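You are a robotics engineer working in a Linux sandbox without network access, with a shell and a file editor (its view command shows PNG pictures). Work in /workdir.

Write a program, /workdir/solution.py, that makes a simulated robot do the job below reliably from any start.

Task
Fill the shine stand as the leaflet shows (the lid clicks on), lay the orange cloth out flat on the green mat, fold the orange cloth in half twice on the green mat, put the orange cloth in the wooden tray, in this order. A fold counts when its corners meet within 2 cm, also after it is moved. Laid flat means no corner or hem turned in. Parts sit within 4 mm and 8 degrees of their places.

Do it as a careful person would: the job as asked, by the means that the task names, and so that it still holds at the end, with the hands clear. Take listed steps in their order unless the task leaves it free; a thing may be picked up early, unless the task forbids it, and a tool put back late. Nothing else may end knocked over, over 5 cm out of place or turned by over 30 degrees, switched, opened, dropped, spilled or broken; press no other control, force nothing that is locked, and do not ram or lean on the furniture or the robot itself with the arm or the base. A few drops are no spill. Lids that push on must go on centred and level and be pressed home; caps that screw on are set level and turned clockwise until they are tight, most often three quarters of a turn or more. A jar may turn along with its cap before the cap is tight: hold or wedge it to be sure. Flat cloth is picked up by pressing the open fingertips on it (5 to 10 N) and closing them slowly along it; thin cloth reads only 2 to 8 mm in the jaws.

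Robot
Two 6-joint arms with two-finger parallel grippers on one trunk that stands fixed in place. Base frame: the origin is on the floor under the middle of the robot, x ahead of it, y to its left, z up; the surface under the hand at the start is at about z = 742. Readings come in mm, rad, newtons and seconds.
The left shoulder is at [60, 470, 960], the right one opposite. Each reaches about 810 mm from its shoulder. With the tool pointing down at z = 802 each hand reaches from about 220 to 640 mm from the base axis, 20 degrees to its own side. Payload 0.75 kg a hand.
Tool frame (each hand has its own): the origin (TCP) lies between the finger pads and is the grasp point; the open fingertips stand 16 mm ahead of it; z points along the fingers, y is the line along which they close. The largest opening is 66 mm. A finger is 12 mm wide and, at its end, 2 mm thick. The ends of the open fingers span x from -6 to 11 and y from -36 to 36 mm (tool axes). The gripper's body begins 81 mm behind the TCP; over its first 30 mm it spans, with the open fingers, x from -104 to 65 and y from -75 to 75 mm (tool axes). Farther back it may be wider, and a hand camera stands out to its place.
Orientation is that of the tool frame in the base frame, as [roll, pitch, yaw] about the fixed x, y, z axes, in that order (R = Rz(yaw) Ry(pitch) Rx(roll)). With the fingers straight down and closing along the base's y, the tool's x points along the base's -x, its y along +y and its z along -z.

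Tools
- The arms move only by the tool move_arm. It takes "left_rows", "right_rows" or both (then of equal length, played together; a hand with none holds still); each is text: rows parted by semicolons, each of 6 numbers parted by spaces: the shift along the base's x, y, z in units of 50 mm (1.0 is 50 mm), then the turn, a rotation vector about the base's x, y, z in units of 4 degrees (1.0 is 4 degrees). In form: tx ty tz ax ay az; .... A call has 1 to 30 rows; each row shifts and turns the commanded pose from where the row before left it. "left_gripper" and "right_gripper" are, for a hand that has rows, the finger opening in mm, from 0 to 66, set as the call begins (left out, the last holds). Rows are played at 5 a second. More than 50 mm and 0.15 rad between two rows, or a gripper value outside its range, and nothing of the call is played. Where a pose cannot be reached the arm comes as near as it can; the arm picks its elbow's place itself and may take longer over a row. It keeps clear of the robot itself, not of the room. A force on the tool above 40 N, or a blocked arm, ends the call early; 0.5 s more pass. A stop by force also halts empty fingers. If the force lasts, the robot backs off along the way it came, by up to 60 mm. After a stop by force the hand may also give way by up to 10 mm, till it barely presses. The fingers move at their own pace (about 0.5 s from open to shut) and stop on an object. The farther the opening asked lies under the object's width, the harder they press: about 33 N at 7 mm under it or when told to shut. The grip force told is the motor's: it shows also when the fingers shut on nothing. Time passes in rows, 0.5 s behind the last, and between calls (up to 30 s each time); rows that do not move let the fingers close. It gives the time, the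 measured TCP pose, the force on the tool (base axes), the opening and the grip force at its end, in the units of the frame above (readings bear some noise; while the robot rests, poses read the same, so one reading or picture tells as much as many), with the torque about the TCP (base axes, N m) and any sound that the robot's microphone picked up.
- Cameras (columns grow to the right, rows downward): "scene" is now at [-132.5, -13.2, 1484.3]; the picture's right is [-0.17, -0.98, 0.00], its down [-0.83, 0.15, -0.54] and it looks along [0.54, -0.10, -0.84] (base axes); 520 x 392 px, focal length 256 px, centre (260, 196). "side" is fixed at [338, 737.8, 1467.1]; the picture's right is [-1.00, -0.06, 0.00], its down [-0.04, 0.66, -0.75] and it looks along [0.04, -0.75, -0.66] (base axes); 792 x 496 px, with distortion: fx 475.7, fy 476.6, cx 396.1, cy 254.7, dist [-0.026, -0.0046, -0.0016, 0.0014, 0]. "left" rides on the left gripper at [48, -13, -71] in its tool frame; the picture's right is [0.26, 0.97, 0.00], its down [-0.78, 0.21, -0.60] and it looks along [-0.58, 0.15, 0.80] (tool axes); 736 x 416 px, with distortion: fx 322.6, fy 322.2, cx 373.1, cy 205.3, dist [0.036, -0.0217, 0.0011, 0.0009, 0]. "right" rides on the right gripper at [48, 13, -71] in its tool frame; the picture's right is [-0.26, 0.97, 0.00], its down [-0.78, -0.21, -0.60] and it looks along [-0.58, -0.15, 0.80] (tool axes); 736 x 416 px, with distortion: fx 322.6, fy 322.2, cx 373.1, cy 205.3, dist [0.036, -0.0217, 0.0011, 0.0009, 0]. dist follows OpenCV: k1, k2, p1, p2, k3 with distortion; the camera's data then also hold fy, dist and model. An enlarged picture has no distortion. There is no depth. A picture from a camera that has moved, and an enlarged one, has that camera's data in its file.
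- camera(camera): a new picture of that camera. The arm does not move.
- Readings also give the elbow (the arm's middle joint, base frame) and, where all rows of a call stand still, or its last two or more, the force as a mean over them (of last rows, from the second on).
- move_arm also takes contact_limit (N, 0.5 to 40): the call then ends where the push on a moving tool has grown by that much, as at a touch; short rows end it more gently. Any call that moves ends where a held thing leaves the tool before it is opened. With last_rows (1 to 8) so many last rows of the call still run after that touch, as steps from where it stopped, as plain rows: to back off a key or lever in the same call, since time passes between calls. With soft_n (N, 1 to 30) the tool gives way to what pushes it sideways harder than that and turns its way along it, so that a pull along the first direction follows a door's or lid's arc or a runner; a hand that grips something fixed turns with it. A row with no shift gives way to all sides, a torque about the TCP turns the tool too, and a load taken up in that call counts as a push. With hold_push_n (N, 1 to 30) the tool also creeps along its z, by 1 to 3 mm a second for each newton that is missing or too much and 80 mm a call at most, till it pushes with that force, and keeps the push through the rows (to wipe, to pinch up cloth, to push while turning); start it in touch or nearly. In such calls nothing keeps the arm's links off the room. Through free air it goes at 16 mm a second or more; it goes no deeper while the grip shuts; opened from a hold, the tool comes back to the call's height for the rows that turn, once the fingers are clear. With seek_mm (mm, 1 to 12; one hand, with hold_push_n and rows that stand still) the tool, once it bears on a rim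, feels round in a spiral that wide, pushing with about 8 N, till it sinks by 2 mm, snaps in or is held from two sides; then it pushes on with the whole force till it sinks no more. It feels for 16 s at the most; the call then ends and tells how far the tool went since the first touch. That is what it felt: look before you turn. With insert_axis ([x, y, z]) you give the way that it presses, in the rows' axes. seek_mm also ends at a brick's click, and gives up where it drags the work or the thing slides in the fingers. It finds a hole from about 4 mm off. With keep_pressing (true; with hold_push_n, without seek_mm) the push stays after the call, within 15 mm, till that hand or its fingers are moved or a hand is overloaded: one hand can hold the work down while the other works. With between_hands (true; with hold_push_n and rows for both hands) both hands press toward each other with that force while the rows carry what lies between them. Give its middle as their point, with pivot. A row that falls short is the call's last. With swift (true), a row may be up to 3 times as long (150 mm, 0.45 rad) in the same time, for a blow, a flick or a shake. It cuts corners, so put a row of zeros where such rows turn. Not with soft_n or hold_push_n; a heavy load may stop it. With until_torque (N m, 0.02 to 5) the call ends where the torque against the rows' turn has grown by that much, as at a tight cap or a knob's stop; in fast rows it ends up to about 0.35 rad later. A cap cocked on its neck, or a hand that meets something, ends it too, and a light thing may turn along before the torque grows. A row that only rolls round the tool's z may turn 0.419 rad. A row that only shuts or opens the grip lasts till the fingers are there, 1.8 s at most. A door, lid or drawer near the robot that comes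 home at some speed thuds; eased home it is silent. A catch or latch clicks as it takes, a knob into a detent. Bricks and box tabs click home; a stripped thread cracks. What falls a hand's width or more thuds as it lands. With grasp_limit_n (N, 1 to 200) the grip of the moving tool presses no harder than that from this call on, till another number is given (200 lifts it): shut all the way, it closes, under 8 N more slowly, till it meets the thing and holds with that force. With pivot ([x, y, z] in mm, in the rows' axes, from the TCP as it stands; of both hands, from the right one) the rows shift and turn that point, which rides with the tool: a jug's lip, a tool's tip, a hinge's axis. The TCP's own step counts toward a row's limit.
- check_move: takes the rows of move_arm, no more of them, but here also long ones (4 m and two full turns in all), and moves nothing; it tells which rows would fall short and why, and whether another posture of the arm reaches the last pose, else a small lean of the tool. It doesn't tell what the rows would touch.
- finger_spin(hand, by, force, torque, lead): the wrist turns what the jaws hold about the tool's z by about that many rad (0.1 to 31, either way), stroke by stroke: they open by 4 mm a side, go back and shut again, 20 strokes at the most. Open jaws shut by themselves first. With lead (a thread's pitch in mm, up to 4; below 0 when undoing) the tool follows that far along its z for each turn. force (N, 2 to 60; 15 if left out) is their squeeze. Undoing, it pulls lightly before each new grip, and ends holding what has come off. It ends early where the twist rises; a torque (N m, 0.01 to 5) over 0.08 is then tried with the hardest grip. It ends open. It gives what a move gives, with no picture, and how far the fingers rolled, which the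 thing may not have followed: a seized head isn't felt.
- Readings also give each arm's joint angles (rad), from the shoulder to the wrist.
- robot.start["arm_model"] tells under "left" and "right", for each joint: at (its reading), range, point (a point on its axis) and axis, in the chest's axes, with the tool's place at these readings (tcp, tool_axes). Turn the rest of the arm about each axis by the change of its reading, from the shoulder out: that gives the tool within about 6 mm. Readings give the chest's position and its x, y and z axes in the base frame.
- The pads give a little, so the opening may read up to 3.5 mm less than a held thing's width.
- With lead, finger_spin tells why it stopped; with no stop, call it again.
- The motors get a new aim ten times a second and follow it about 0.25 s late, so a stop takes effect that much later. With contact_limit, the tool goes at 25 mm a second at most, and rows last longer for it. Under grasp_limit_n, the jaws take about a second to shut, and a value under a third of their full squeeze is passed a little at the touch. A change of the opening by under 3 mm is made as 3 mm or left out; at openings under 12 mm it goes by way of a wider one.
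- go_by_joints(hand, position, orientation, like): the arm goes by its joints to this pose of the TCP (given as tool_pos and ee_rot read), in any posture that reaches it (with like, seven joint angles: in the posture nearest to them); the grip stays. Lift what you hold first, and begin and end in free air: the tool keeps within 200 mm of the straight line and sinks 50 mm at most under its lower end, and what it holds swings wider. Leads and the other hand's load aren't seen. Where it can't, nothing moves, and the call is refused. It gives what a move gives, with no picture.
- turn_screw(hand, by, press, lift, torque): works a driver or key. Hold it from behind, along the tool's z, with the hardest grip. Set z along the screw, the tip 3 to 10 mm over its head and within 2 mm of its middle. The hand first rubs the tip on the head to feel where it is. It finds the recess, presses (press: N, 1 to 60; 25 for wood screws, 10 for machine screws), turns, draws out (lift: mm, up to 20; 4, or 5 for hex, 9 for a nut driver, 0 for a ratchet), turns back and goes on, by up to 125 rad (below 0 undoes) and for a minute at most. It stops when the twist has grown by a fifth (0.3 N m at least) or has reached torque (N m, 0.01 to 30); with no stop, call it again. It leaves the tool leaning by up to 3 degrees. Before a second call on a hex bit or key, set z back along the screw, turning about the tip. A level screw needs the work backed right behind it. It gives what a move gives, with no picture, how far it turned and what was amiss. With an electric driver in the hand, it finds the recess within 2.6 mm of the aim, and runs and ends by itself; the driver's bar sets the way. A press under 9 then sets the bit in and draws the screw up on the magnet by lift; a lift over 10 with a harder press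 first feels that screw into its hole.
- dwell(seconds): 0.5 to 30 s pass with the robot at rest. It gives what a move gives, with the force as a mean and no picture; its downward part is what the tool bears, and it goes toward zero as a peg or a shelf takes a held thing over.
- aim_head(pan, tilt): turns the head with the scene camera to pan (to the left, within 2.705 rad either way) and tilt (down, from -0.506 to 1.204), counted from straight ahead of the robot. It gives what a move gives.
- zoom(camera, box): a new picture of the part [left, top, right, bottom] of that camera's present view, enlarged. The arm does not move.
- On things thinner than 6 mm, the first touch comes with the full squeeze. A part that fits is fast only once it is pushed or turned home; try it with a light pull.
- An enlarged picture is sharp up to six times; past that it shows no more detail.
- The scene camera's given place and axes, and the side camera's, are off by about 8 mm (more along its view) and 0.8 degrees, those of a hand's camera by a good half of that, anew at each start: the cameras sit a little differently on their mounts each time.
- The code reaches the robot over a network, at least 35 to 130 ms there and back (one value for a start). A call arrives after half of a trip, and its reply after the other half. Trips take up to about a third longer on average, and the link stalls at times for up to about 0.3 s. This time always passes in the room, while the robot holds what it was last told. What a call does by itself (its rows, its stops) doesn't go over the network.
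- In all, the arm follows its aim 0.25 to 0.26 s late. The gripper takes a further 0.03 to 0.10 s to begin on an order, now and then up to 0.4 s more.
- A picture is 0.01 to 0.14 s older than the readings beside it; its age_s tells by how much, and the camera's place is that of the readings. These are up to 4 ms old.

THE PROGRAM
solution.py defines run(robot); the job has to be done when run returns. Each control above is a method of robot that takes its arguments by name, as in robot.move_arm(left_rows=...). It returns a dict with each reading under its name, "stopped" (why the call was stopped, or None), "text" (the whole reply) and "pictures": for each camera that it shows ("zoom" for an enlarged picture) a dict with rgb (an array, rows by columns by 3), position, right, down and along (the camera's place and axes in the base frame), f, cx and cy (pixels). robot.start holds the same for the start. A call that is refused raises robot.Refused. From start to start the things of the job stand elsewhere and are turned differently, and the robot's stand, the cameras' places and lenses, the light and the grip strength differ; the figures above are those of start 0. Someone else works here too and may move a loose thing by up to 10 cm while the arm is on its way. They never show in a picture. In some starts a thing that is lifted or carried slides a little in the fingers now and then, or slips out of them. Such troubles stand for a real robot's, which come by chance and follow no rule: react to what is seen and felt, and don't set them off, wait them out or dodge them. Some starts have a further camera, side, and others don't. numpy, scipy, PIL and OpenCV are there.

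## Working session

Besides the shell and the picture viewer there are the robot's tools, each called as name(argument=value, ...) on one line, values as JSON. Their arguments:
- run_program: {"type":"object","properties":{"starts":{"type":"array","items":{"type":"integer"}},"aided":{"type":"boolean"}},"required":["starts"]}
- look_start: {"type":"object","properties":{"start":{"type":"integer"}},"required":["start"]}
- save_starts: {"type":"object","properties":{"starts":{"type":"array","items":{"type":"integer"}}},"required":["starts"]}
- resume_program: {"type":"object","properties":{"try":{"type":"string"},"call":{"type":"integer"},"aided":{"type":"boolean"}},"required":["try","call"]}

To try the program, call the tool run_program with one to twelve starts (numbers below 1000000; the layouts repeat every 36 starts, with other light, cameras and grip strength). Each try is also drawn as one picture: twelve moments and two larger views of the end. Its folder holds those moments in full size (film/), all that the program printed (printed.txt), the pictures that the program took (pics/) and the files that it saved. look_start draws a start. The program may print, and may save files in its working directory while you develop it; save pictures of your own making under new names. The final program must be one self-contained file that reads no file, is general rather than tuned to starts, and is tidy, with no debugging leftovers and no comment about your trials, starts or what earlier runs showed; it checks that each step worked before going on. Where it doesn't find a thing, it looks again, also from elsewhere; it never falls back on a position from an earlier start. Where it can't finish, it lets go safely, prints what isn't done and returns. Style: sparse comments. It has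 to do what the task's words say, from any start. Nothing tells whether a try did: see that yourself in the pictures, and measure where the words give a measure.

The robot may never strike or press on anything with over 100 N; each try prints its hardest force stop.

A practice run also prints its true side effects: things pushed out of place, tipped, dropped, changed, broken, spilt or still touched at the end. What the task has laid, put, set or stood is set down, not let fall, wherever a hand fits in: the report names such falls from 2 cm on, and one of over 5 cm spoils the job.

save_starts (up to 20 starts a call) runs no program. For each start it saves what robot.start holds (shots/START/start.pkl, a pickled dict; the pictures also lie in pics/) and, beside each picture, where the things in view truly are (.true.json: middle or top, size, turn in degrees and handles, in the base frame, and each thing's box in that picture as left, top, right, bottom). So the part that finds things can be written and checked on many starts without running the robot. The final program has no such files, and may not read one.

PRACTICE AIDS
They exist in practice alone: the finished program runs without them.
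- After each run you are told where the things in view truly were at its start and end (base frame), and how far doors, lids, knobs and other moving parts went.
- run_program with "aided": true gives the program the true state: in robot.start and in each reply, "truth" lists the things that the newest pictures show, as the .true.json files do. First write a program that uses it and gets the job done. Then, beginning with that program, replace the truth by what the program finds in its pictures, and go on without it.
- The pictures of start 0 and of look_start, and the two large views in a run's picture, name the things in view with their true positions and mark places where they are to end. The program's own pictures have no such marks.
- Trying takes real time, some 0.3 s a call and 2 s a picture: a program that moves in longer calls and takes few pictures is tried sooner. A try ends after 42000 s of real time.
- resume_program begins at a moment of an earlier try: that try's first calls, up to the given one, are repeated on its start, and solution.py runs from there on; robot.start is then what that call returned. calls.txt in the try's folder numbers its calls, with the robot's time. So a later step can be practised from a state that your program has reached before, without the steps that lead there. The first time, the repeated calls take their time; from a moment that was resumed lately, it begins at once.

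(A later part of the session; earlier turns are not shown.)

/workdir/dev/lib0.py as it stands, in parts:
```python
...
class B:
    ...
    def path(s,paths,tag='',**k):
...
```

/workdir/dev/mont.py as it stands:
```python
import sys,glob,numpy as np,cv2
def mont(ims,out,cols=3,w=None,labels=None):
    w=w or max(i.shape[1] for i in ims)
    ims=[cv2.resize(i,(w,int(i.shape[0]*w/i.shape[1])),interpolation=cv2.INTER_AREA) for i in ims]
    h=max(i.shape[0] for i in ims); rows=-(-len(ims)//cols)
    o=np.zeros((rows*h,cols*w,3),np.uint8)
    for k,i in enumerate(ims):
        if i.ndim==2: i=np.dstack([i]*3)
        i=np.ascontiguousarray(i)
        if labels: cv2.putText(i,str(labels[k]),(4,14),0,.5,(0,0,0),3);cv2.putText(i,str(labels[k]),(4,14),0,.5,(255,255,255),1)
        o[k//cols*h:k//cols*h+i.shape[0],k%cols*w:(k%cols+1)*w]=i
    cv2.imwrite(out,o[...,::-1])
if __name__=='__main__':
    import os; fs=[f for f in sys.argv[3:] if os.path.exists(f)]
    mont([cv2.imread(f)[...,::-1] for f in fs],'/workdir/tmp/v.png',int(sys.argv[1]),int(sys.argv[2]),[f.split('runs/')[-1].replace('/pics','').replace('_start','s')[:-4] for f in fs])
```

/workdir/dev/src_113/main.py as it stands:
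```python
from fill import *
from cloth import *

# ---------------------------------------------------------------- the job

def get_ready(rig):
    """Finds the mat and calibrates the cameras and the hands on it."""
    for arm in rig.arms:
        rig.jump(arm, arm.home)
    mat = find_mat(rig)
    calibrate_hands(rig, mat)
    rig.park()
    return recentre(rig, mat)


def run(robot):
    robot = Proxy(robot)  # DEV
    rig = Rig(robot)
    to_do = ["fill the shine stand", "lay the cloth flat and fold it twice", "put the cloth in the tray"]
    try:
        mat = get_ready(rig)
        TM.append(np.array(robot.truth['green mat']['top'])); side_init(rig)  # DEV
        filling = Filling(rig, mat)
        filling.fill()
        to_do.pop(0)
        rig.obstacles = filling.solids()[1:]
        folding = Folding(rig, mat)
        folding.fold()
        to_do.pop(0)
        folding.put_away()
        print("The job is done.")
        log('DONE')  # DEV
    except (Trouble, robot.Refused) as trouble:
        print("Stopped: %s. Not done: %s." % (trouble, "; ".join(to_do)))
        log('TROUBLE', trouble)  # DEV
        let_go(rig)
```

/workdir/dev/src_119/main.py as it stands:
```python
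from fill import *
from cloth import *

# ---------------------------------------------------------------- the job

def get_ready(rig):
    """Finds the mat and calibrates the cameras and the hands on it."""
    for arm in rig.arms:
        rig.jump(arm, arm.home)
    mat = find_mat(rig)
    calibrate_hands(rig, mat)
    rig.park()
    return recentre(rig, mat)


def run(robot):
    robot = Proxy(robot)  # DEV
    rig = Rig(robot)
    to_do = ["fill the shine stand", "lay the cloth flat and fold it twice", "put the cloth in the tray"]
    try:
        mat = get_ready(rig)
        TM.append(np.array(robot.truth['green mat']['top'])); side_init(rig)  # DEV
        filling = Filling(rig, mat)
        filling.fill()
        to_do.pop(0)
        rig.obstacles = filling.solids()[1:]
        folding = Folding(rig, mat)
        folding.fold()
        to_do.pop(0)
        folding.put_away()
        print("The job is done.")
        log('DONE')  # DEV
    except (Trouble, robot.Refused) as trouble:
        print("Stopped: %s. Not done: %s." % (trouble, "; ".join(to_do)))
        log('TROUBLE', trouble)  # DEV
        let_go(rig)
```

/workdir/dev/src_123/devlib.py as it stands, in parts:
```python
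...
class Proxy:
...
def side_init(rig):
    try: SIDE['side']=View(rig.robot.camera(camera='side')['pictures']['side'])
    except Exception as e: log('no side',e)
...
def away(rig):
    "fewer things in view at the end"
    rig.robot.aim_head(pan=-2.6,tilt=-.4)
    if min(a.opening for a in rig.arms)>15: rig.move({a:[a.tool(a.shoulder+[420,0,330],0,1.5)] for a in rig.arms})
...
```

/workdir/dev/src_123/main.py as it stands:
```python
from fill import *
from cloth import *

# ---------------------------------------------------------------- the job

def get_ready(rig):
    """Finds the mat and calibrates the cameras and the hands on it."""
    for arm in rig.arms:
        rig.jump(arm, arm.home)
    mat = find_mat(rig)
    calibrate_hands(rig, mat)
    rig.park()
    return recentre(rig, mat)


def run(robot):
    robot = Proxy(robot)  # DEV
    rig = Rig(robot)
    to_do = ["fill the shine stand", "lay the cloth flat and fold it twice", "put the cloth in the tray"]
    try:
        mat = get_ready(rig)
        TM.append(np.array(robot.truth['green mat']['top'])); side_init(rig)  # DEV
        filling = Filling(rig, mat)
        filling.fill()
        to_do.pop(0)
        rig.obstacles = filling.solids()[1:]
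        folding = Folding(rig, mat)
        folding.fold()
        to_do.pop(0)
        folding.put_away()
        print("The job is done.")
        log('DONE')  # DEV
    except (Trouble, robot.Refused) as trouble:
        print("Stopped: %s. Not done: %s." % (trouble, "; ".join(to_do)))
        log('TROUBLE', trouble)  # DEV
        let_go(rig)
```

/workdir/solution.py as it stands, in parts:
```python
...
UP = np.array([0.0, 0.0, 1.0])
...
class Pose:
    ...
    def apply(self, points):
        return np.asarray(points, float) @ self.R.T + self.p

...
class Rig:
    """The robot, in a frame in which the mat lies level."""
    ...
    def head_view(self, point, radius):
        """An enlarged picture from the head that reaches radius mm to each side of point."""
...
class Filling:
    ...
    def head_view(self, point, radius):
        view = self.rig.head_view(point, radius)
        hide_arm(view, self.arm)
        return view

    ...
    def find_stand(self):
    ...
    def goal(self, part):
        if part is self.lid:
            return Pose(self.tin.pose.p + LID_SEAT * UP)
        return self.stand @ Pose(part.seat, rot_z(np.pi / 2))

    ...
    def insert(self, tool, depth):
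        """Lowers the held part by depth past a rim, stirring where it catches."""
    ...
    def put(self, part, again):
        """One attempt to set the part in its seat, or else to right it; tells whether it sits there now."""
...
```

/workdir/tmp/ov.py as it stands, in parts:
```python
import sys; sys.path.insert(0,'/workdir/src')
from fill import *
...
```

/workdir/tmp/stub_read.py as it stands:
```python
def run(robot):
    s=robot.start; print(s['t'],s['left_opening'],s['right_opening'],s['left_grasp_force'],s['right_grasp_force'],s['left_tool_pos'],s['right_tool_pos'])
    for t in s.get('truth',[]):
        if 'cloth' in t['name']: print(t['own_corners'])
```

run_program(starts=[924,925,926,927,928,929,930,931,932,933,934,935], aided=false)

```text
start 924: the program ran to its end; ended at 460 s after 302 calls; force stops 0; side effects: none; picture: runs/123_start924/film.png
truly, at the start (base frame, mm): small wax tin middle [307.0, 170.0, 754.0], turned -86.0 degrees; white lotion bottle middle [352.0, 363.0, 775.0], turned 68.0 degrees; red shine brush middle [387.0, 196.0, 755.0], turned -93.0 degrees; dauber middle [405.0, 330.0, 797.0], turned -90.0 degrees; blue tin lid middle [304.0, 281.0, 745.0], turned -82.0 degrees; orange cloth middle [524.0, -139.0, 753.0], its own corners [[600.0, -29.0, 743.0], [681.0, -165.0, 743.0], [489.0, -285.0, 743.0], [337.0, -70.0, 743.0]], 53% lying open; green mat top [495.0, -100.0, 742.0], turned -90.0 degrees; wooden tray top [465.0, -450.0, 745.0], turned -90.0 degrees; cork filler middle [460.0, 450.0, 762.0], turned 0.0 degrees; steel shank middle [355.0, 450.0, 762.0], turned 0.0 degrees; dark heel lift middle [460.0, 541.0, 763.0], turned -90.0 degrees; pale heel lift middle [355.0, 541.0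, 763.0], turned -90.0 degrees; steel toe plate middle [566.0, 538.0, 761.0], turned -90.0 degrees; pale heel lift middle [460.0, 636.0, 763.0], turned -90.0 degrees; dark heel lift middle [355.0, 636.0, 763.0], turned -90.0 degrees
truly, at the end (base frame, mm): small wax tin middle [495.0, 275.0, 762.0], turned -60.0 degrees; white lotion bottle middle [497.0, 179.0, 783.0], turned 51.0 degrees; red shine brush middle [556.0, 250.0, 763.0], turned -90.0 degrees; dauber middle [556.0, 160.0, 801.0], turned -109.0 degrees; blue tin lid middle [495.0, 275.0, 774.0], turned -23.0 degrees; orange cloth middle [464.0, -443.0, 750.0], its own corners [[558.0, -380.0, 752.0], [547.0, -370.0, 746.0], [548.0, -370.0, 748.0], [548.0, -388.0, 749.0]], 26% lying open; green mat top [495.0, -100.0, 742.0], turned -90.0 degrees; wooden tray top [465.0, -450.0, 745.0], turned -90.0 degrees; steel shank middle [355.0, 450.0, 762.0], turned 0.0 degrees; pale heel lift middle [355.0, 541.0, 763.0], turned -90.0 degrees; cork filler middle [460.0, 450.0, 762.0], turned 0.0 degrees; dark heel lift middle [355.0, 636.0, 763.0], turned -90.0 degrees; dark heel lift middle [460.0, 541.0, 763.0], turned -90.0 degrees; wooden tray middle [465.0, -450.0, 753.0], turned -90.0 degrees; pale heel lift middle [460.0, 636.0, 763.0], turned -90.0 degrees; steel toe plate middle [566.0, 538.0, 761.0], turned -90.0 degrees
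The job is done.

start 925: the program ran to its end; ended at 503 s after 316 calls; force stops 0; side effects: none; picture: runs/123_start925/film.png
truly, at the start (base frame, mm): small wax tin middle [346.0, 109.0, 754.0], turned 102.0 degrees; white lotion bottle middle [346.0, 324.0, 775.0], turned -108.0 degrees; red shine brush middle [435.0, 107.0, 756.0], turned -115.0 degrees; dauber middle [455.0, 280.0, 797.0], turned -90.0 degrees; blue tin lid middle [374.0, 229.0, 745.0], turned 83.0 degrees; orange cloth middle [559.0, -182.0, 752.0], its own corners [[654.0, -90.0, 743.0], [704.0, -241.0, 743.0], [505.0, -317.0, 743.0], [396.0, -73.0, 743.0]], 53% lying open; green mat top [545.0, -150.0, 742.0], turned -90.0 degrees; wooden tray top [515.0, -500.0, 745.0], turned -90.0 degrees; steel shank middle [405.0, 400.0, 762.0], turned 0.0 degrees; cork filler middle [510.0, 400.0, 762.0], turned 0.0 degrees
truly, at the end (base frame, mm): small wax tin middle [546.0, 224.0, 762.0], turned 130.0 degrees; white lotion bottle middle [545.0, 131.0, 783.0], turned -92.0 degrees; red shine brush middle [605.0, 201.0, 763.0], turned -90.0 degrees; dauber middle [607.0, 109.0, 801.0], turned -94.0 degrees; blue tin lid middle [546.0, 224.0, 774.0], turned 69.0 degrees; orange cloth middle [511.0, -493.0, 750.0], its own corners [[600.0, -418.0, 751.0], [597.0, -423.0, 746.0], [597.0, -425.0, 748.0], [587.0, -424.0, 750.0]], 25% lying open; green mat top [545.0, -150.0, 742.0], turned -90.0 degrees; wooden tray top [515.0, -500.0, 745.0], turned -90.0 degrees; pale heel lift middle [405.0, 491.0, 763.0], turned -90.0 degrees; steel shank middle [405.0, 400.0, 762.0], turned 0.0 degrees; dark heel lift middle [405.0, 586.0, 763.0], turned -90.0 degrees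; dark heel lift middle [510.0, 491.0, 763.0], turned -90.0 degrees; cork filler middle [510.0, 400.0, 762.0], turned 0.0 degrees; wooden tray middle [515.0, -500.0, 753.0], turned -90.0 degrees; pale heel lift middle [510.0, 586.0, 763.0], turned -90.0 degrees; steel toe plate middle [616.0, 488.0, 761.0], turned -90.0 degrees
The job is done.

start 926: the program ran to its end; ended at 496 s after 329 calls; force stops 0; side effects: none; picture: runs/123_start926/film.png
truly, at the start (base frame, mm): small wax tin middle [342.0, 179.0, 754.0], turned -85.0 degrees; white lotion bottle middle [315.0, 358.0, 775.0], turned -38.0 degrees; red shine brush middle [418.0, 159.0, 756.0], turned -105.0 degrees; dauber middle [405.0, 330.0, 797.0], turned -90.0 degrees; blue tin lid middle [312.0, 263.0, 745.0], turned 88.0 degrees; orange cloth middle [500.0, -114.0, 753.0], its own corners [[598.0, -26.0, 744.0], [644.0, -178.0, 743.0], [433.0, -249.0, 743.0], [340.0, -5.0, 743.0]], 51% lying open; green mat top [495.0, -100.0, 742.0], turned -90.0 degrees; wooden tray top [465.0, -450.0, 745.0], turned -90.0 degrees; steel shank middle [355.0, 450.0, 762.0], turned 0.0 degrees; cork filler middle [460.0, 450.0, 762.0], turned 0.0 degrees; pale heel lift middle [355.0, 541.0, 763.0], turned -90.0 degrees; dark heel lift middle [460.0, 541.0, 763.0], turned -90.0 degrees
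truly, at the end (base frame, mm): small wax tin middle [497.0, 275.0, 762.0], turned -53.0 degrees; white lotion bottle middle [495.0, 180.0, 783.0], turned -54.0 degrees; red shine brush middle [555.0, 251.0, 763.0], turned -90.0 degrees; dauber middle [556.0, 159.0, 801.0], turned -108.0 degrees; blue tin lid middle [497.0, 275.0, 774.0], turned 103.0 degrees; orange cloth middle [461.0, -440.0, 750.0], its own corners [[554.0, -371.0, 752.0], [547.0, -373.0, 746.0], [550.0, -375.0, 746.0], [544.0, -382.0, 750.0]], 25% lying open; green mat top [495.0, -100.0, 742.0], turned -90.0 degrees; wooden tray top [465.0, -450.0, 745.0], turned -90.0 degrees; steel shank middle [355.0, 450.0, 762.0], turned 0.0 degrees; pale heel lift middle [355.0, 541.0, 763.0], turned -90.0 degrees; cork filler middle [460.0, 450.0, 762.0], turned 0.0 degrees; dark heel lift middle [355.0, 636.0, 763.0], turned -90.0 degrees; wooden tray middle [465.0, -450.0, 753.0], turned -90.0 degrees; dark heel lift middle [460.0, 541.0, 763.0], turned -90.0 degrees; pale heel lift middle [460.0, 636.0, 763.0], turned -90.0 degrees; steel toe plate middle [566.0, 538.0, 761.0], turned -90.0 degrees
The job is done.

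start 927: the program ran to its end; ended at 456 s after 298 calls; force stops 0; side effects: none; picture: runs/123_start927/film.png
truly, at the start (base frame, mm): small wax tin middle [407.0, 178.0, 754.0], turned -120.0 degrees; white lotion bottle middle [264.0, 356.0, 775.0], turned 29.0 degrees; red shine brush middle [343.0, 288.0, 755.0], turned 103.0 degrees; dauber middle [405.0, 330.0, 797.0], turned -90.0 degrees; blue tin lid middle [471.0, 369.0, 745.0], turned -26.0 degrees; orange cloth middle [546.0, -109.0, 753.0], its own corners [[622.0, 0.0, 744.0], [702.0, -137.0, 743.0], [510.0, -255.0, 743.0], [362.0, -41.0, 743.0]], 52% lying open; green mat top [495.0, -100.0, 742.0], turned -90.0 degrees; wooden tray top [465.0, -450.0, 745.0], turned -90.0 degrees; steel shank middle [355.0, 450.0, 762.0], turned 0.0 degrees; cork filler middle [460.0, 450.0, 762.0], turned 0.0 degrees; pale heel lift middle [355.0, 541.0, 763.0], turned -90.0 degrees; dark heel lift middle [460.0, 541.0, 763.0], turned -90.0 degrees; steel toe plate middle [566.0, 538.0, 761.0], turned -90.0 degrees; dark heel lift middle [355.0, 636.0, 763.0], turned -90.0 degrees
truly, at the end (base frame, mm): small wax tin middle [495.0, 275.0, 762.0], turned -104.0 degrees; white lotion bottle middle [496.0, 180.0, 783.0], turned 15.0 degrees; red shine brush middle [557.0, 249.0, 763.0], turned 90.0 degrees; dauber middle [556.0, 159.0, 801.0], turned -91.0 degrees; blue tin lid middle [495.0, 275.0, 774.0], turned -130.0 degrees; orange cloth middle [462.0, -447.0, 750.0], its own corners [[554.0, -373.0, 754.0], [548.0, -381.0, 746.0], [552.0, -382.0, 747.0], [544.0, -379.0, 751.0]], 26% lying open; green mat top [495.0, -100.0, 742.0], turned -90.0 degrees; wooden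 tray top [465.0, -450.0, 745.0], turned -90.0 degrees; steel shank middle [355.0, 450.0, 762.0], turned 0.0 degrees; pale heel lift middle [355.0, 541.0, 763.0], turned -90.0 degrees; cork filler middle [460.0, 450.0, 762.0], turned 0.0 degrees; dark heel lift middle [355.0, 636.0, 763.0], turned -90.0 degrees; dark heel lift middle [460.0, 541.0, 763.0], turned -90.0 degrees; wooden tray middle [465.0, -450.0, 753.0], turned -90.0 degrees; pale heel lift middle [460.0, 636.0, 763.0], turned -90.0 degrees; steel toe plate middle [566.0, 538.0, 761.0], turned -90.0 degrees
The job is done.

start 928: the program ran to its end; ended at 456 s after 296 calls; force stops 0; side effects: none; picture: runs/123_start928/film.png
truly, at the start (base frame, mm): small wax tin middle [283.0, 187.0, 754.0], turned 21.0 degrees; white lotion bottle middle [306.0, 346.0, 775.0], turned 44.0 degrees; red shine brush middle [392.0, 196.0, 755.0], turned -83.0 degrees; dauber middle [405.0, 330.0, 797.0], turned -90.0 degrees; blue tin lid middle [300.0, 276.0, 745.0], turned -86.0 degrees; orange cloth middle [530.0, -153.0, 753.0], its own corners [[618.0, -53.0, 744.0], [681.0, -199.0, 743.0], [481.0, -293.0, 743.0], [353.0, -61.0, 743.0]], 52% lying open; green mat top [495.0, -100.0, 742.0], turned -90.0 degrees; wooden tray top [465.0, -450.0, 745.0], turned -90.0 degrees; steel shank middle [355.0, 450.0, 762.0], turned 0.0 degrees; cork filler middle [460.0, 450.0, 762.0], turned 0.0 degrees; pale heel lift middle [355.0, 541.0, 763.0], turned -90.0 degrees; wooden tray middle [465.0, -450.0, 753.0], turned -90.0 degrees; dark heel lift middle [460.0, 541.0, 763.0], turned -90.0 degrees
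truly, at the end (base frame, mm): small wax tin middle [495.0, 276.0, 762.0], turned 37.0 degrees; white lotion bottle middle [495.0, 181.0, 783.0], turned 44.0 degrees; red shine brush middle [555.0, 251.0, 763.0], turned -90.0 degrees; dauber middle [556.0, 158.0, 801.0], turned -91.0 degrees; blue tin lid middle [495.0, 276.0, 774.0], turned -176.0 degrees; orange cloth middle [463.0, -446.0, 750.0], its own corners [[558.0, -376.0, 750.0], [546.0, -378.0, 746.0], [550.0, -379.0, 747.0], [546.0, -380.0, 749.0]], 26% lying open; green mat top [495.0, -100.0, 742.0], turned -90.0 degrees; wooden tray top [465.0, -450.0, 745.0], turned -90.0 degrees; steel shank middle [355.0, 450.0, 762.0], turned 0.0 degrees; pale heel lift middle [355.0, 541.0, 763.0], turned -90.0 degrees; dark heel lift middle [355.0, 636.0, 763.0], turned -90.0 degrees; cork filler middle [460.0, 450.0, 762.0], turned 0.0 degrees; dark heel lift middle [460.0, 541.0, 763.0], turned -90.0 degrees; wooden tray middle [465.0, -450.0, 753.0], turned -90.0 degrees; pale heel lift middle [460.0, 636.0, 763.0], turned -90.0 degrees; steel toe plate middle [566.0, 538.0, 761.0], turned -90.0 degrees
The job is done.

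start 929: the program ran to its end; ended at 517 s after 326 calls; force stops 0; side effects: none; picture: runs/123_start929/film.png
truly, at the start (base frame, mm): small wax tin middle [329.0, 15.0, 756.0], turned -61.0 degrees; white lotion bottle middle [286.0, 327.0, 775.0], turned -36.0 degrees; red shine brush middle [354.0, 156.0, 755.0], turned -96.0 degrees; dauber middle [355.0, 280.0, 797.0], turned -90.0 degrees; blue tin lid middle [241.0, 224.0, 745.0], turned -93.0 degrees; orange cloth middle [492.0, -172.0, 752.0], its own corners [[568.0, -63.0, 743.0], [647.0, -200.0, 743.0], [461.0, -316.0, 743.0], [307.0, -102.0, 743.0]], 52% lying open; green mat top [445.0, -150.0, 742.0], turned -90.0 degrees; wooden tray top [415.0, -500.0, 745.0], turned -90.0 degrees; steel shank middle [305.0, 400.0, 762.0], turned 0.0 degrees; cork filler middle [410.0, 400.0, 762.0], turned 0.0 degrees
truly, at the end (base frame, mm): small wax tin middle [445.0, 226.0, 762.0], turned -3.0 degrees; white lotion bottle middle [445.0, 131.0, 783.0], turned -51.0 degrees; red shine brush middle [505.0, 201.0, 763.0], turned -90.0 degrees; dauber middle [506.0, 109.0, 801.0], turned -105.0 degrees; blue tin lid middle [445.0, 226.0, 774.0], turned -123.0 degrees; orange cloth middle [414.0, -499.0, 750.0], its own corners [[503.0, -425.0, 752.0], [497.0, -429.0, 746.0], [501.0, -428.0, 747.0], [491.0, -430.0, 750.0]], 26% lying open; green mat top [445.0, -150.0, 742.0], turned -90.0 degrees; wooden tray top [415.0, -500.0, 745.0], turned -90.0 degrees; pale heel lift middle [305.0, 491.0, 763.0], turned -90.0 degrees; steel shank middle [305.0, 400.0, 762.0], turned 0.0 degrees; dark heel lift middle [305.0, 586.0, 763.0], turned -90.0 degrees; dark heel lift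 middle [410.0, 491.0, 763.0], turned -90.0 degrees; cork filler middle [410.0, 400.0, 762.0], turned 0.0 degrees; wooden tray middle [415.0, -500.0, 753.0], turned -90.0 degrees; pale heel lift middle [410.0, 586.0, 763.0], turned -90.0 degrees; steel toe plate middle [516.0, 488.0, 761.0], turned -90.0 degrees
The job is done.

start 930: the program ran to its end; ended at 464 s after 305 calls; force stops 0; side effects: none; picture: runs/123_start930/film.png
truly, at the start (base frame, mm): small wax tin middle [253.0, 162.0, 754.0], turned -27.0 degrees; white lotion bottle middle [424.0, 355.0, 775.0], turned 69.0 degrees; red shine brush middle [330.0, 235.0, 755.0], turned -81.0 degrees; dauber middle [355.0, 330.0, 797.0], turned -90.0 degrees; blue tin lid middle [237.0, 317.0, 745.0], turned 12.0 degrees; orange cloth middle [464.0, -90.0, 753.0], its own corners [[583.0, -28.0, 744.0], [589.0, -186.0, 743.0], [360.0, -202.0, 743.0], [339.0, 63.0, 743.0]], 53% lying open; green mat top [445.0, -100.0, 742.0], turned -90.0 degrees; wooden tray top [415.0, -450.0, 745.0], turned -90.0 degrees; steel shank middle [305.0, 450.0, 762.0], turned 0.0 degrees; cork filler middle [410.0, 450.0, 762.0], turned 0.0 degrees
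truly, at the end (base frame, mm): small wax tin middle [445.0, 276.0, 762.0], turned -26.0 degrees; white lotion bottle middle [444.0, 180.0, 783.0], turned 54.0 degrees; red shine brush middle [507.0, 250.0, 763.0], turned -90.0 degrees; dauber middle [507.0, 158.0, 801.0], turned -91.0 degrees; blue tin lid middle [445.0, 276.0, 774.0], turned -48.0 degrees; orange cloth middle [412.0, -442.0, 750.0], its own corners [[503.0, -372.0, 753.0], [493.0, -366.0, 746.0], [496.0, -366.0, 747.0], [491.0, -375.0, 751.0]], 26% lying open; green mat top [445.0, -100.0, 742.0], turned -90.0 degrees; wooden tray top [415.0, -450.0, 745.0], turned -90.0 degrees; steel shank middle [305.0, 450.0, 762.0], turned 0.0 degrees; pale heel lift middle [305.0, 541.0, 763.0], turned -90.0 degrees; cork filler middle [410.0, 450.0, 762.0], turned 0.0 degrees; dark heel lift middle [410.0, 541.0, 763.0], turned -90.0 degrees; wooden tray middle [415.0, -450.0, 753.0], turned -90.0 degrees; dark heel lift middle [305.0, 636.0, 763.0], turned -90.0 degrees; pale heel lift middle [410.0, 636.0, 763.0], turned -90.0 degrees; steel toe plate middle [516.0, 538.0, 761.0], turned -90.0 degrees
The job is done.

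start 931: the program ran to its end; ended at 507 s after 323 calls; force stops 0; side effects: none; picture: runs/123_start931/film.png
truly, at the start (base frame, mm): small wax tin middle [326.0, 119.0, 754.0], turned -82.0 degrees; white lotion bottle middle [517.0, 304.0, 775.0], turned -162.0 degrees; red shine brush middle [414.0, 168.0, 755.0], turned -89.0 degrees; dauber middle [405.0, 280.0, 797.0], turned -90.0 degrees; blue tin lid middle [334.0, 221.0, 745.0], turned 97.0 degrees; orange cloth middle [544.0, -204.0, 753.0], its own corners [[621.0, -93.0, 743.0], [698.0, -232.0, 743.0], [509.0, -349.0, 743.0], [361.0, -131.0, 743.0]], 53% lying open; green mat top [495.0, -150.0, 742.0], turned -90.0 degrees; wooden tray top [465.0, -500.0, 745.0], turned -90.0 degrees; steel shank middle [355.0, 400.0, 762.0], turned 0.0 degrees; cork filler middle [460.0, 400.0, 762.0], turned 0.0 degrees; pale heel lift middle [355.0, 491.0, 763.0], turned -90.0 degrees
truly, at the end (base frame, mm): small wax tin middle [495.0, 226.0, 762.0], turned -82.0 degrees; white lotion bottle middle [495.0, 131.0, 783.0], turned -177.0 degrees; red shine brush middle [555.0, 200.0, 763.0], turned -90.0 degrees; dauber middle [557.0, 108.0, 801.0], turned -94.0 degrees; blue tin lid middle [495.0, 226.0, 774.0], turned 67.0 degrees; orange cloth middle [462.0, -490.0, 750.0], its own corners [[552.0, -416.0, 751.0], [545.0, -417.0, 746.0], [546.0, -420.0, 748.0], [541.0, -426.0, 749.0]], 25% lying open; green mat top [495.0, -150.0, 742.0], turned -90.0 degrees; wooden tray top [465.0, -500.0, 745.0], turned -90.0 degrees; pale heel lift middle [355.0, 491.0, 763.0], turned -90.0 degrees; steel shank middle [355.0, 400.0, 762.0], turned 0.0 degrees; dark heel lift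 middle [355.0, 586.0, 763.0], turned -90.0 degrees; dark heel lift middle [460.0, 491.0, 763.0], turned -90.0 degrees; cork filler middle [460.0, 400.0, 762.0], turned 0.0 degrees; wooden tray middle [465.0, -500.0, 753.0], turned -90.0 degrees; pale heel lift middle [460.0, 586.0, 763.0], turned -90.0 degrees; steel toe plate middle [566.0, 488.0, 761.0], turned -90.0 degrees
The job is done.

start 932: the program ran to its end; ended at 490 s after 312 calls; force stops 0; side effects: none; picture: runs/123_start932/film.png
truly, at the start (base frame, mm): small wax tin middle [475.0, 125.0, 754.0], turned 47.0 degrees; white lotion bottle middle [363.0, 171.0, 775.0], turned 76.0 degrees; red shine brush middle [460.0, 213.0, 755.0], turned 163.0 degrees; dauber middle [505.0, 280.0, 797.0], turned -90.0 degrees; blue tin lid middle [611.0, 325.0, 745.0], turned -119.0 degrees; orange cloth middle [557.0, -133.0, 753.0], its own corners [[646.0, -33.0, 744.0], [709.0, -178.0, 743.0], [503.0, -273.0, 743.0], [382.0, -41.0, 743.0]], 52% lying open; green mat top [595.0, -150.0, 742.0], turned -90.0 degrees; wooden tray top [565.0, -500.0, 745.0], turned -90.0 degrees; steel shank middle [455.0, 400.0, 762.0], turned 0.0 degrees
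truly, at the end (base frame, mm): small wax tin middle [595.0, 226.0, 762.0], turned 107.0 degrees; white lotion bottle middle [595.0, 131.0, 783.0], turned 91.0 degrees; red shine brush middle [656.0, 200.0, 763.0], turned 90.0 degrees; dauber middle [657.0, 109.0, 801.0], turned -2.0 degrees; blue tin lid middle [595.0, 226.0, 774.0], turned -92.0 degrees; orange cloth middle [565.0, -492.0, 750.0], its own corners [[649.0, -416.0, 754.0], [647.0, -418.0, 746.0], [650.0, -420.0, 747.0], [638.0, -423.0, 750.0]], 26% lying open; green mat top [595.0, -150.0, 742.0], turned -90.0 degrees; wooden tray top [565.0, -500.0, 745.0], turned -90.0 degrees; pale heel lift middle [455.0, 491.0, 763.0], turned -90.0 degrees; steel shank middle [455.0, 400.0, 762.0], turned 0.0 degrees; dark heel lift middle [455.0, 586.0, 763.0], turned -90.0 degrees; dark heel lift middle [560.0, 491.0, 763.0], turned -90.0 degrees; cork filler middle [560.0, 400.0, 762.0], turned 0.0 degrees; pale heel lift middle [560.0, 586.0, 763.0], turned -90.0 degrees; wooden tray middle [565.0, -500.0, 753.0], turned -90.0 degrees
The job is done.

start 933: the program ran to its end; ended at 482 s after 319 calls; force stops 0; side effects: none; picture: runs/123_start933/film.png
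truly, at the start (base frame, mm): small wax tin middle [288.0, 155.0, 754.0], turned -126.0 degrees; white lotion bottle middle [297.0, 330.0, 775.0], turned 93.0 degrees; red shine brush middle [396.0, 104.0, 756.0], turned -120.0 degrees; dauber middle [405.0, 280.0, 797.0], turned -90.0 degrees; blue tin lid middle [289.0, 248.0, 745.0], turned 141.0 degrees; orange cloth middle [500.0, -105.0, 752.0], its own corners [[599.0, -18.0, 744.0], [643.0, -170.0, 743.0], [437.0, -238.0, 743.0], [337.0, 7.0, 743.0]], 52% lying open; green mat top [495.0, -150.0, 742.0], turned -90.0 degrees; wooden tray top [465.0, -500.0, 745.0], turned -90.0 degrees; steel shank middle [355.0, 400.0, 762.0], turned 0.0 degrees; cork filler middle [460.0, 400.0, 762.0], turned 0.0 degrees
truly, at the end (base frame, mm): small wax tin middle [495.0, 224.0, 762.0], turned -96.0 degrees; white lotion bottle middle [495.0, 130.0, 783.0], turned 78.0 degrees; red shine brush middle [555.0, 200.0, 763.0], turned -90.0 degrees; dauber middle [555.0, 109.0, 801.0], turned -92.0 degrees; blue tin lid middle [495.0, 224.0, 774.0], turned 68.0 degrees; orange cloth middle [465.0, -494.0, 751.0], its own corners [[563.0, -433.0, 751.0], [551.0, -428.0, 746.0], [553.0, -429.0, 747.0], [551.0, -440.0, 749.0]], 25% lying open; green mat top [495.0, -150.0, 742.0], turned -90.0 degrees; wooden tray top [465.0, -500.0, 745.0], turned -90.0 degrees; pale heel lift middle [355.0, 491.0, 763.0], turned -90.0 degrees; steel shank middle [355.0, 400.0, 762.0], turned 0.0 degrees; dark heel lift middle [355.0, 586.0, 763.0], turned -90.0 degrees; dark heel lift middle [460.0, 491.0, 763.0], turned -90.0 degrees; cork filler middle [460.0, 400.0, 762.0], turned 0.0 degrees; wooden tray middle [465.0, -500.0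, 753.0], turned -90.0 degrees; pale heel lift middle [460.0, 586.0, 763.0], turned -90.0 degrees; steel toe plate middle [566.0, 488.0, 761.0], turned -90.0 degrees
The job is done.

start 934: the program ran to its end; ended at 501 s after 309 calls; force stops 0; side effects: none; picture: runs/123_start934/film.png
truly, at the start (base frame, mm): small wax tin middle [304.0, 125.0, 754.0], turned -18.0 degrees; white lotion bottle middle [326.0, 237.0, 775.0], turned 108.0 degrees; red shine brush middle [390.0, 90.0, 756.0], turned -84.0 degrees; dauber middle [405.0, 280.0, 797.0], turned -90.0 degrees; blue tin lid middle [396.0, 204.0, 745.0], turned 76.0 degrees; orange cloth middle [535.0, -139.0, 753.0], its own corners [[629.0, -45.0, 744.0], [683.0, -192.0, 743.0], [484.0, -274.0, 743.0], [360.0, -42.0, 743.0]], 50% lying open; green mat top [495.0, -150.0, 742.0], turned -90.0 degrees; wooden tray top [465.0, -500.0, 745.0], turned -90.0 degrees; steel shank middle [355.0, 400.0, 762.0], turned 0.0 degrees; cork filler middle [460.0, 400.0, 762.0], turned 0.0 degrees
truly, at the end (base frame, mm): small wax tin middle [495.0, 226.0, 762.0], turned 12.0 degrees; white lotion bottle middle [495.0, 130.0, 783.0], turned 93.0 degrees; red shine brush middle [556.0, 200.0, 763.0], turned -90.0 degrees; dauber middle [556.0, 109.0, 801.0], turned -91.0 degrees; blue tin lid middle [495.0, 226.0, 774.0], turned 76.0 degrees; orange cloth middle [461.0, -491.0, 750.0], its own corners [[554.0, -420.0, 751.0], [545.0, -421.0, 746.0], [546.0, -423.0, 747.0], [545.0, -428.0, 750.0]], 26% lying open; green mat top [495.0, -150.0, 742.0], turned -90.0 degrees; wooden tray top [465.0, -500.0, 745.0], turned -90.0 degrees; pale heel lift middle [355.0, 491.0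, 763.0], turned -90.0 degrees; steel shank middle [355.0, 400.0, 762.0], turned 0.0 degrees; dark heel lift middle [355.0, 586.0, 763.0], turned -90.0 degrees; dark heel lift middle [460.0, 491.0, 763.0], turned -90.0 degrees; cork filler middle [460.0, 400.0, 762.0], turned 0.0 degrees; wooden tray middle [465.0, -500.0, 753.0], turned -90.0 degrees; pale heel lift middle [460.0, 586.0, 763.0], turned -90.0 degrees; steel toe plate middle [566.0, 488.0, 761.0], turned -90.0 degrees
The job is done.

start 935: the program ran to its end; ended at 158 s after 105 calls; force stops 0; side effects: none; picture: runs/123_start935/film.png
truly, at the start (base frame, mm): small wax tin middle [312.0, 240.0, 754.0], turned 143.0 degrees; white lotion bottle middle [506.0, 360.0, 775.0], turned -153.0 degrees; red shine brush middle [405.0, 203.0, 755.0], turned -109.0 degrees; dauber middle [405.0, 330.0, 797.0], turned -90.0 degrees; blue tin lid middle [297.0, 331.0, 745.0], turned 24.0 degrees; orange cloth middle [479.0, -56.0, 753.0], its own corners [[543.0, 59.0, 744.0], [635.0, -70.0, 743.0], [458.0, -205.0, 743.0], [287.0, -5.0, 743.0]], 51% lying open; green mat top [495.0, -100.0, 742.0], turned -90.0 degrees; wooden tray top [465.0, -450.0, 745.0], turned -90.0 degrees; steel shank middle [355.0, 450.0, 762.0], turned 0.0 degrees; cork filler middle [460.0, 450.0, 762.0], turned 0.0 degrees; pale heel lift middle [355.0, 541.0, 763.0], turned -90.0 degrees; dark heel lift middle [460.0, 541.0, 763.0], turned -90.0 degrees
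truly, at the end (base frame, mm): small wax tin middle [497.0, 275.0, 762.0], turned 142.0 degrees; white lotion bottle middle [506.0, 360.0, 775.0], turned -153.0 degrees; red shine brush middle [405.0, 203.0, 755.0], turned -109.0 degrees; dauber middle [405.0, 330.0, 797.0], turned -90.0 degrees; blue tin lid middle [495.0, 275.0, 778.0], turned 25.0 degrees; orange cloth middle [479.0, -56.0, 753.0], its own corners [[543.0, 59.0, 744.0], [635.0, -70.0, 743.0], [458.0, -205.0, 743.0], [287.0, -5.0, 743.0]], 51% lying open; green mat top [495.0, -100.0, 742.0], turned -90.0 degrees; wooden tray top [465.0, -450.0, 745.0], turned -90.0 degrees; steel shank middle [355.0, 450.0, 762.0], turned 0.0 degrees; pale heel lift middle [355.0, 541.0, 763.0], turned -90.0 degrees; cork filler middle [460.0, 450.0, 762.0], turned 0.0 degrees; dark heel lift middle [355.0, 636.0, 763.0], turned -90.0 degrees; dark heel lift middle [460.0, 541.0, 763.0], turned -90.0 degrees; wooden tray middle [465.0, -450.0, 753.0], turned -90.0 degrees; pale heel lift middle [460.0, 636.0, 763.0], turned -90.0 degrees; steel toe plate middle [566.0, 538.0, 761.0], turned -90.0 degrees
Stopped: the tin lid is out of reach. Not done: fill the shine stand; lay the cloth flat and fold it twice; put the cloth in the tray.
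```

```bash
cd /workdir && sed -n '60,105p' runs/123_start935/calls.txt | tr '\n' ';'; echo; ls runs/123_start935/pics/*.png | sed 's/.*\///' | tail -24 | tr '\n' ' '; grep -h "pressed" runs/1{00,01,02,04,18}_*/log.txt | awk '{print $2}' | sort -n | uniq -c; grep -h "pressed" runs/1{00,01,02,04,18}_*/log.txt | sort -k2 -n | tail -8; cp tmp/stub_read.py /tmp/; F=$(ls runs/123_start935/pics/*.png | tail -12); python3 dev/mont.py 4 380 $F
```

```text
60 85.0 s move_arm;61 85.1 s camera;62 85.9 s move_arm;63 86.9 s move_arm;64 88.1 s move_arm;65 89.4 s move_arm;66 90.4 s move_arm;67 94.4 s move_arm;68 94.5 s camera;69 94.6 s zoom;70 96.0 s move_arm;71 97.0 s move_arm;72 98.0 s move_arm;73 99.3 s move_arm;74 100.7 s move_arm;75 101.7 s move_arm;76 102.5 s move_arm;77 104.1 s move_arm;78 105.5 s move_arm;79 106.9 s move_arm;80 108.5 s move_arm;81 109.8 s move_arm;82 111.2 s move_arm;83 112.6 s move_arm;84 114.0 s move_arm;85 115.4 s move_arm;86 117.2 s move_arm;87 119.2 s move_arm;88 119.3 s camera;89 122.1 s move_arm;90 122.1 s zoom;91 126.0 s move_arm;92 126.1 s camera;93 129.5 s move_arm;94 129.6 s camera;95 131.8 s move_arm;96 140.3 s move_arm;97 140.3 s camera;98 143.2 s move_arm;99 143.3 s zoom;100 147.2 s move_arm;101 147.3 s camera;102 150.7 s move_arm;103 150.8 s camera;104 153.0 s move_arm;105 158.1 s move_arm;
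030_left.png 031_right.png 034_zoom.png 035_zoom.png 037_left.png 040_left.png 042_zoom.png 045_left.png 053_left.png 054_zoom.png 066_left.png 069_zoom.png 070_zoom.png 073_left.png 081_left.png 082_zoom.png 105_left.png 108_zoom.png 110_left.png 113_left.png 117_left.png 119_zoom.png 121_left.png 124_left.png       3 8
     29 16
     15 23
      1 29
  pressed 23 83 l 0.5 1.3 -0.5 F0 1 21 o0.0
  pressed 23 84 l -0.3 0.6 -0.8 F3 -2 23 o0.0
  pressed 23 84 l -0.6 0.3 -0.9 F0 0 21 o0.0
  pressed 23 84 l 0.5 1.3 -1.1 F5 -4 25 o0.0
  pressed 23 86 l -0.9 -1.2 -1.1 F2 0 22 o0.0
  pressed 23 87 l 0.3 1.0 -1.3 F6 -4 23 o0.0
  pressed 23 92 l -0.5 1.9 -0.9 F1 0 24 o0.0
  pressed 29 84 l -0.8 -1.4 -2.3 F5 -2 26 o0.0
```

View /workdir/tmp/v.png

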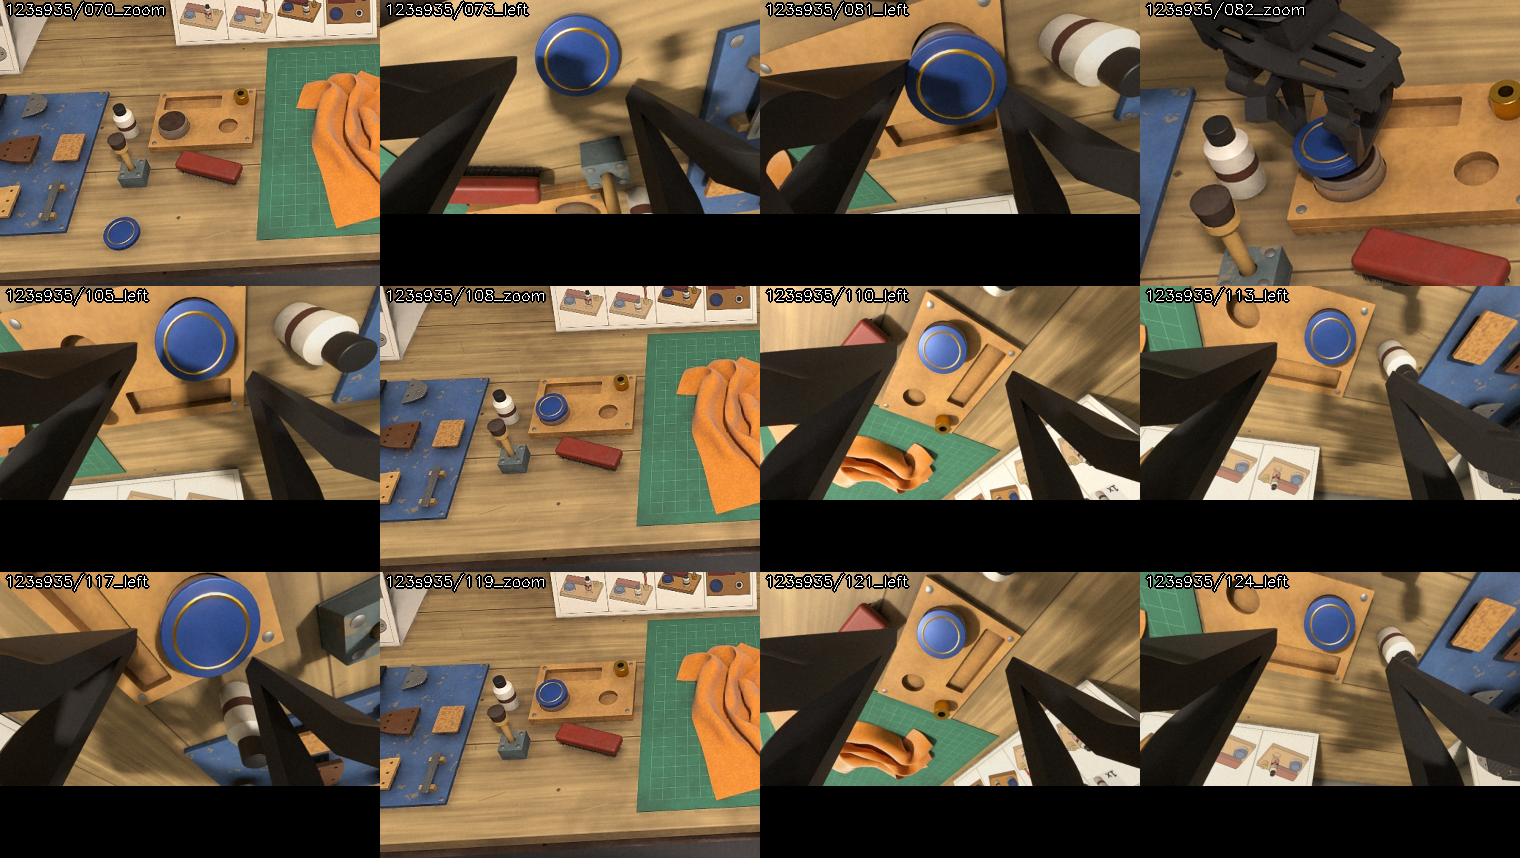

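```bash
cd /workdir && cat > dev/stub_lid.py <<'E'
import sys; sys.path.insert(0,'/workdir/src')
from main import *
def tr(rig,tag):
    rig.head_view(np.array([495,275,770.]),150)
    log(tag,len(rig.robot.calls),*[(n[:9],rig.robot.truth[n]['centre'],rig.robot.truth[n]['tilt']) for n in('small wax tin','blue tin lid') if n in rig.robot.truth])
def run(robot):
    robot=Proxy(robot); rig=Rig(robot)
    try:
        mat=get_ready(rig); TM.append(np.array(robot.truth['green mat']['top'])); side_init(rig)
        f=Filling(rig,mat); f.find_stand(); tr(rig,'start')
        f.tin.pose=f.tin.stood=Pose(mat.apply(np.array([496.5,275,748.])-TM[0]))
        f.lid.stood=Pose([297,331,740.]); f.lid.seen_in=f.head_view(f.middle+20*UP,330); f.lid.pose=f.goal(f.lid)
        r=rig.robot; rig.robot=None; pickle.dump((f,TM[0]),open('lid.pkl','wb')); rig.robot=r; log('saved at',len(r.calls))
        for k in range(3):
            ok=f.put(f.lid,True); tr(rig,'after %s'%ok)
            if ok: break
    except Trouble as e: log('TROUBLE',e)
    away(rig)
E
cp dev/stub_lid.py solution.py; sed -n '/^class Kind/,$p' src/things.py | head -120
```

```text
class Kind:
    """What a thing looks like; its own frame lies in the middle of its foot."""

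    def __init__(self, name, half, radius, height, pieces, patches, period=0, enough=0.55, body=None):
        self.name, self.half, self.radius, self.height = name, np.array(half, float), radius, height
        self.pieces, self.patches, self.period, self.enough = pieces, patches, np.radians(period), enough
        self.body = body or pieces  # the pieces that it is known by from any side

    def refine(self, views, pose):
        reaches = (24, 12, 6, 3, 1.5, 0.8)[0 if self.half.min() > 100 else 2:]
        return fit_pose(views, self.pieces, pose, [6, 6, 0, 0, 0, 0.08 if self.period else 0], reaches)

    def search(self, view, centre, half, foot=TABLE_Z):
        """The likeliest pose of the thing, standing within half of centre, and its support."""
        grid = level_grid(centre, half, foot)
        yaws = np.radians(np.arange(0, 180, 6)) if self.period else [0.0]
        image = shades(view)
        scores = np.prod([patch.scores(view, image, grid, yaws) for patch in self.patches], 0)
        scores **= 1 / len(self.patches)
        top = scores.max(0)
        cells = np.argwhere((top == ndimage.maximum_filter(top, 11)) & (top > max(0.15, 0.5 * top.max())))
        fits = [self.refine([view], Pose(grid[i, j], rot_z(yaws[scores[:, i, j].argmax()] + turn)))
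                for i, j in sorted(cells, key=lambda cell: -top[tuple(cell)])[:4]
                for turn in np.arange(0, max(self.period - 0.1, 0.1), np.pi / 2)]
        return max(fits, key=lambda fit: fit[1], default=(None, 0.0))


TIN = Kind("wax tin", (0, 0), 26, 29,
           [(lathe((23.05, 29)), DARK)],
           [Patch(29, (0, 0), 22, (0.07, -0.18, -0.8), (0.08, 0.07, 0.35))], enough=0.62,
           body=[(lathe((23.05, 29)), DARK), (lathe((25, 29), (25, 21), (26, 21), (26, 0)), ANY_EDGE)])
LID = Kind("tin lid", (0, 0), 27, 10,
           [(lathe((18.5, 10)), BLUE), (lathe((21.3, 10)), YELLOW), (lathe((27, 9), (27, 5)), BLUE)],
           [Patch(9, (0, 0), 26, (-0.56, -0.92, -0.6), (0.2, 0.2, 0.35))],
           body=[(lathe((18.5, 10)), BLUE), (lathe((21.3, 10)), YELLOW), (lathe((27, 9), (27, 0)), BLUE),
                 (lathe((24.8, 0)), DARK)])
BRUSH = Kind("brush", (52, 14), 3, 30,
             [(slab(54.7, 16.75, 12.5, 30.2, 4), RED)],
             [Patch(24, (51, 13), 3, (0.56, -0.18, -0.65), (0.2, 0.14, 0.5))], period=180,
             body=[(slab(54.7, 16.75, 14, 30.2, 4), RED), (slab(50.3, 12.4, 1, 14), DARK - 0.3 * RED)])
BOTTLE = Kind("bottle", (0, 0), 16, 70,
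              [(lathe((9.6, 69.7), (9.6, 56.3)), DARK), (lathe((9.6, 56.3), (16, 48.3), (16, 31)), LIGHT),
               (lathe((16, 31), (16, 22.5)), DARK), (lathe((16, 22.5), (16, 0)), BLUE)],
              [Patch(64, (0, 0), 10, (-0.14, -0.32, -1.1), (0.1, 0.12, 0.6)),
               Patch(28, (0, 0), 13, (-0.13, -0.27, 0.3), (0.08, 0.1, 0.35))])
DAUBER = Kind("dauber", (0, 0), 13, 106,
              [(lathe((12.8, 104.3), (11, 88.3)), DARK), (lathe((11.4, 88.3), (11.4, 80)), YELLOW),
               (lathe((5.5, 80), (5.5, 2), (4, 0)), YELLOW)],
              [Patch(98, (0, 0), 13, (-0.02, -0.22, -0.9), (0.08, 0.09, 0.55)),
               Patch(12, (18, 18), 1, (-0.33, -0.42, -0.5), (0.12, 0.12, 0.5))], enough=0.48,
              body=[(lathe((12.8, 104.3), (11, 88.3)), DARK), (lathe((11.4, 88.3), (11.4, 80)), ANY_EDGE),
                    (lathe((5.5, 80), (5.5, 2), (4, 0)), ANY_EDGE)])

STAND_TOP, BUSH_TOP = 18.0, 38.0
TIN_POCKET, BOTTLE_POCKET, SLOT, BUSH = (-24.4, 50.1), (-24.4, -45.0), (35.6, 25.0), (35.5, -66.3)
STAND = Kind("shine stand", (65, 90), 0, STAND_TOP,
             [(lathe((5.6, BUSH_TOP), at=BUSH), DARK), (lathe((12, BUSH_TOP), (12, STAND_TOP), at=BUSH), YELLOW),
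              (lathe((26.9, STAND_TOP), at=TIN_POCKET), DARK), (lathe((16.8, STAND_TOP), at=BOTTLE_POCKET), DARK),
              (slab(15.1, 52.1, STAND_TOP, STAND_TOP, at=SLOT), DARK)]
             + [(lathe((3.6, STAND_TOP), (2.5, STAND_TOP + 1), at=(56.3 * x, 81.2 * y)), BLUE)
                for x in (-1, 1) for y in (-1, 1)] + [(slab(65, 90, 0, STAND_TOP), YELLOW)],
             [Patch(14, (65, 90), 0, (0.12, 0.16, 0), (0.06, 0.08, 0.5))], period=360)
TRAY = Kind("wooden tray", (128, 114), 0, 26,
            [(slab(127, 113, 0, 25.5, 2), 0.5 * DARK + RED)],
            [Patch(16, (128, 114), 0, (0.2, 0, -0.6), (0.1, 0.12, 0.45))], period=180)


def bare(view):
    """Where a picture shows the table, the stand or the mat."""
    red, yellow, light = np.moveaxis(shades(view), -1, 0)
    return ((yellow > -0.1) & (red - yellow < 0.3) & (light > -0.6)) | ((yellow > -0.5) & (red < -0.4))


def changed_spots(before, after, grid):
    """The points of the largest patch of grid that looks different in two pictures from one place."""
    colours, seen = [], True
    for view in before, after:
        pixels = view.project(grid)
        colours.append(np.log(sample(blur(view.rgb, 1.2), pixels) + 30))
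        seen = seen & view.inside(pixels) & (sample(view.hidden, pixels) == 0)
    change = colours[1] - colours[0]
    change -= np.median(change[seen], 0)
    changed = np.uint8(seen & (change.std(2) + 0.05 * norm(change) > 0.037))
    return grid[largest_blob(cv2.morphologyEx(changed, cv2.MORPH_CLOSE, disc(2))) > 0]


def find_plate(view, centre, half):
    """The blue plate of the next job, as a pose and half sides; None if it is not in view."""
    grid = level_grid(centre, half, TABLE_Z + 6)
    pixels = view.project(grid)
    blue = (norm((sample(shades(view), pixels)[..., :2] - [-0.45, -0.66])) < 0.17) & view.inside(pixels)
    blue = cv2.morphologyEx(blue.astype(np.uint8), cv2.MORPH_OPEN, disc(2))
    if blue.sum() < 1500:
        return None
    middle, size, angle = cv2.minAreaRect(grid[largest_blob(blue) > 0][:, :2].astype(np.float32))
    return Pose(at_height(middle, TABLE_Z), rot_z(np.radians(angle))), np.array(size) / 2
```

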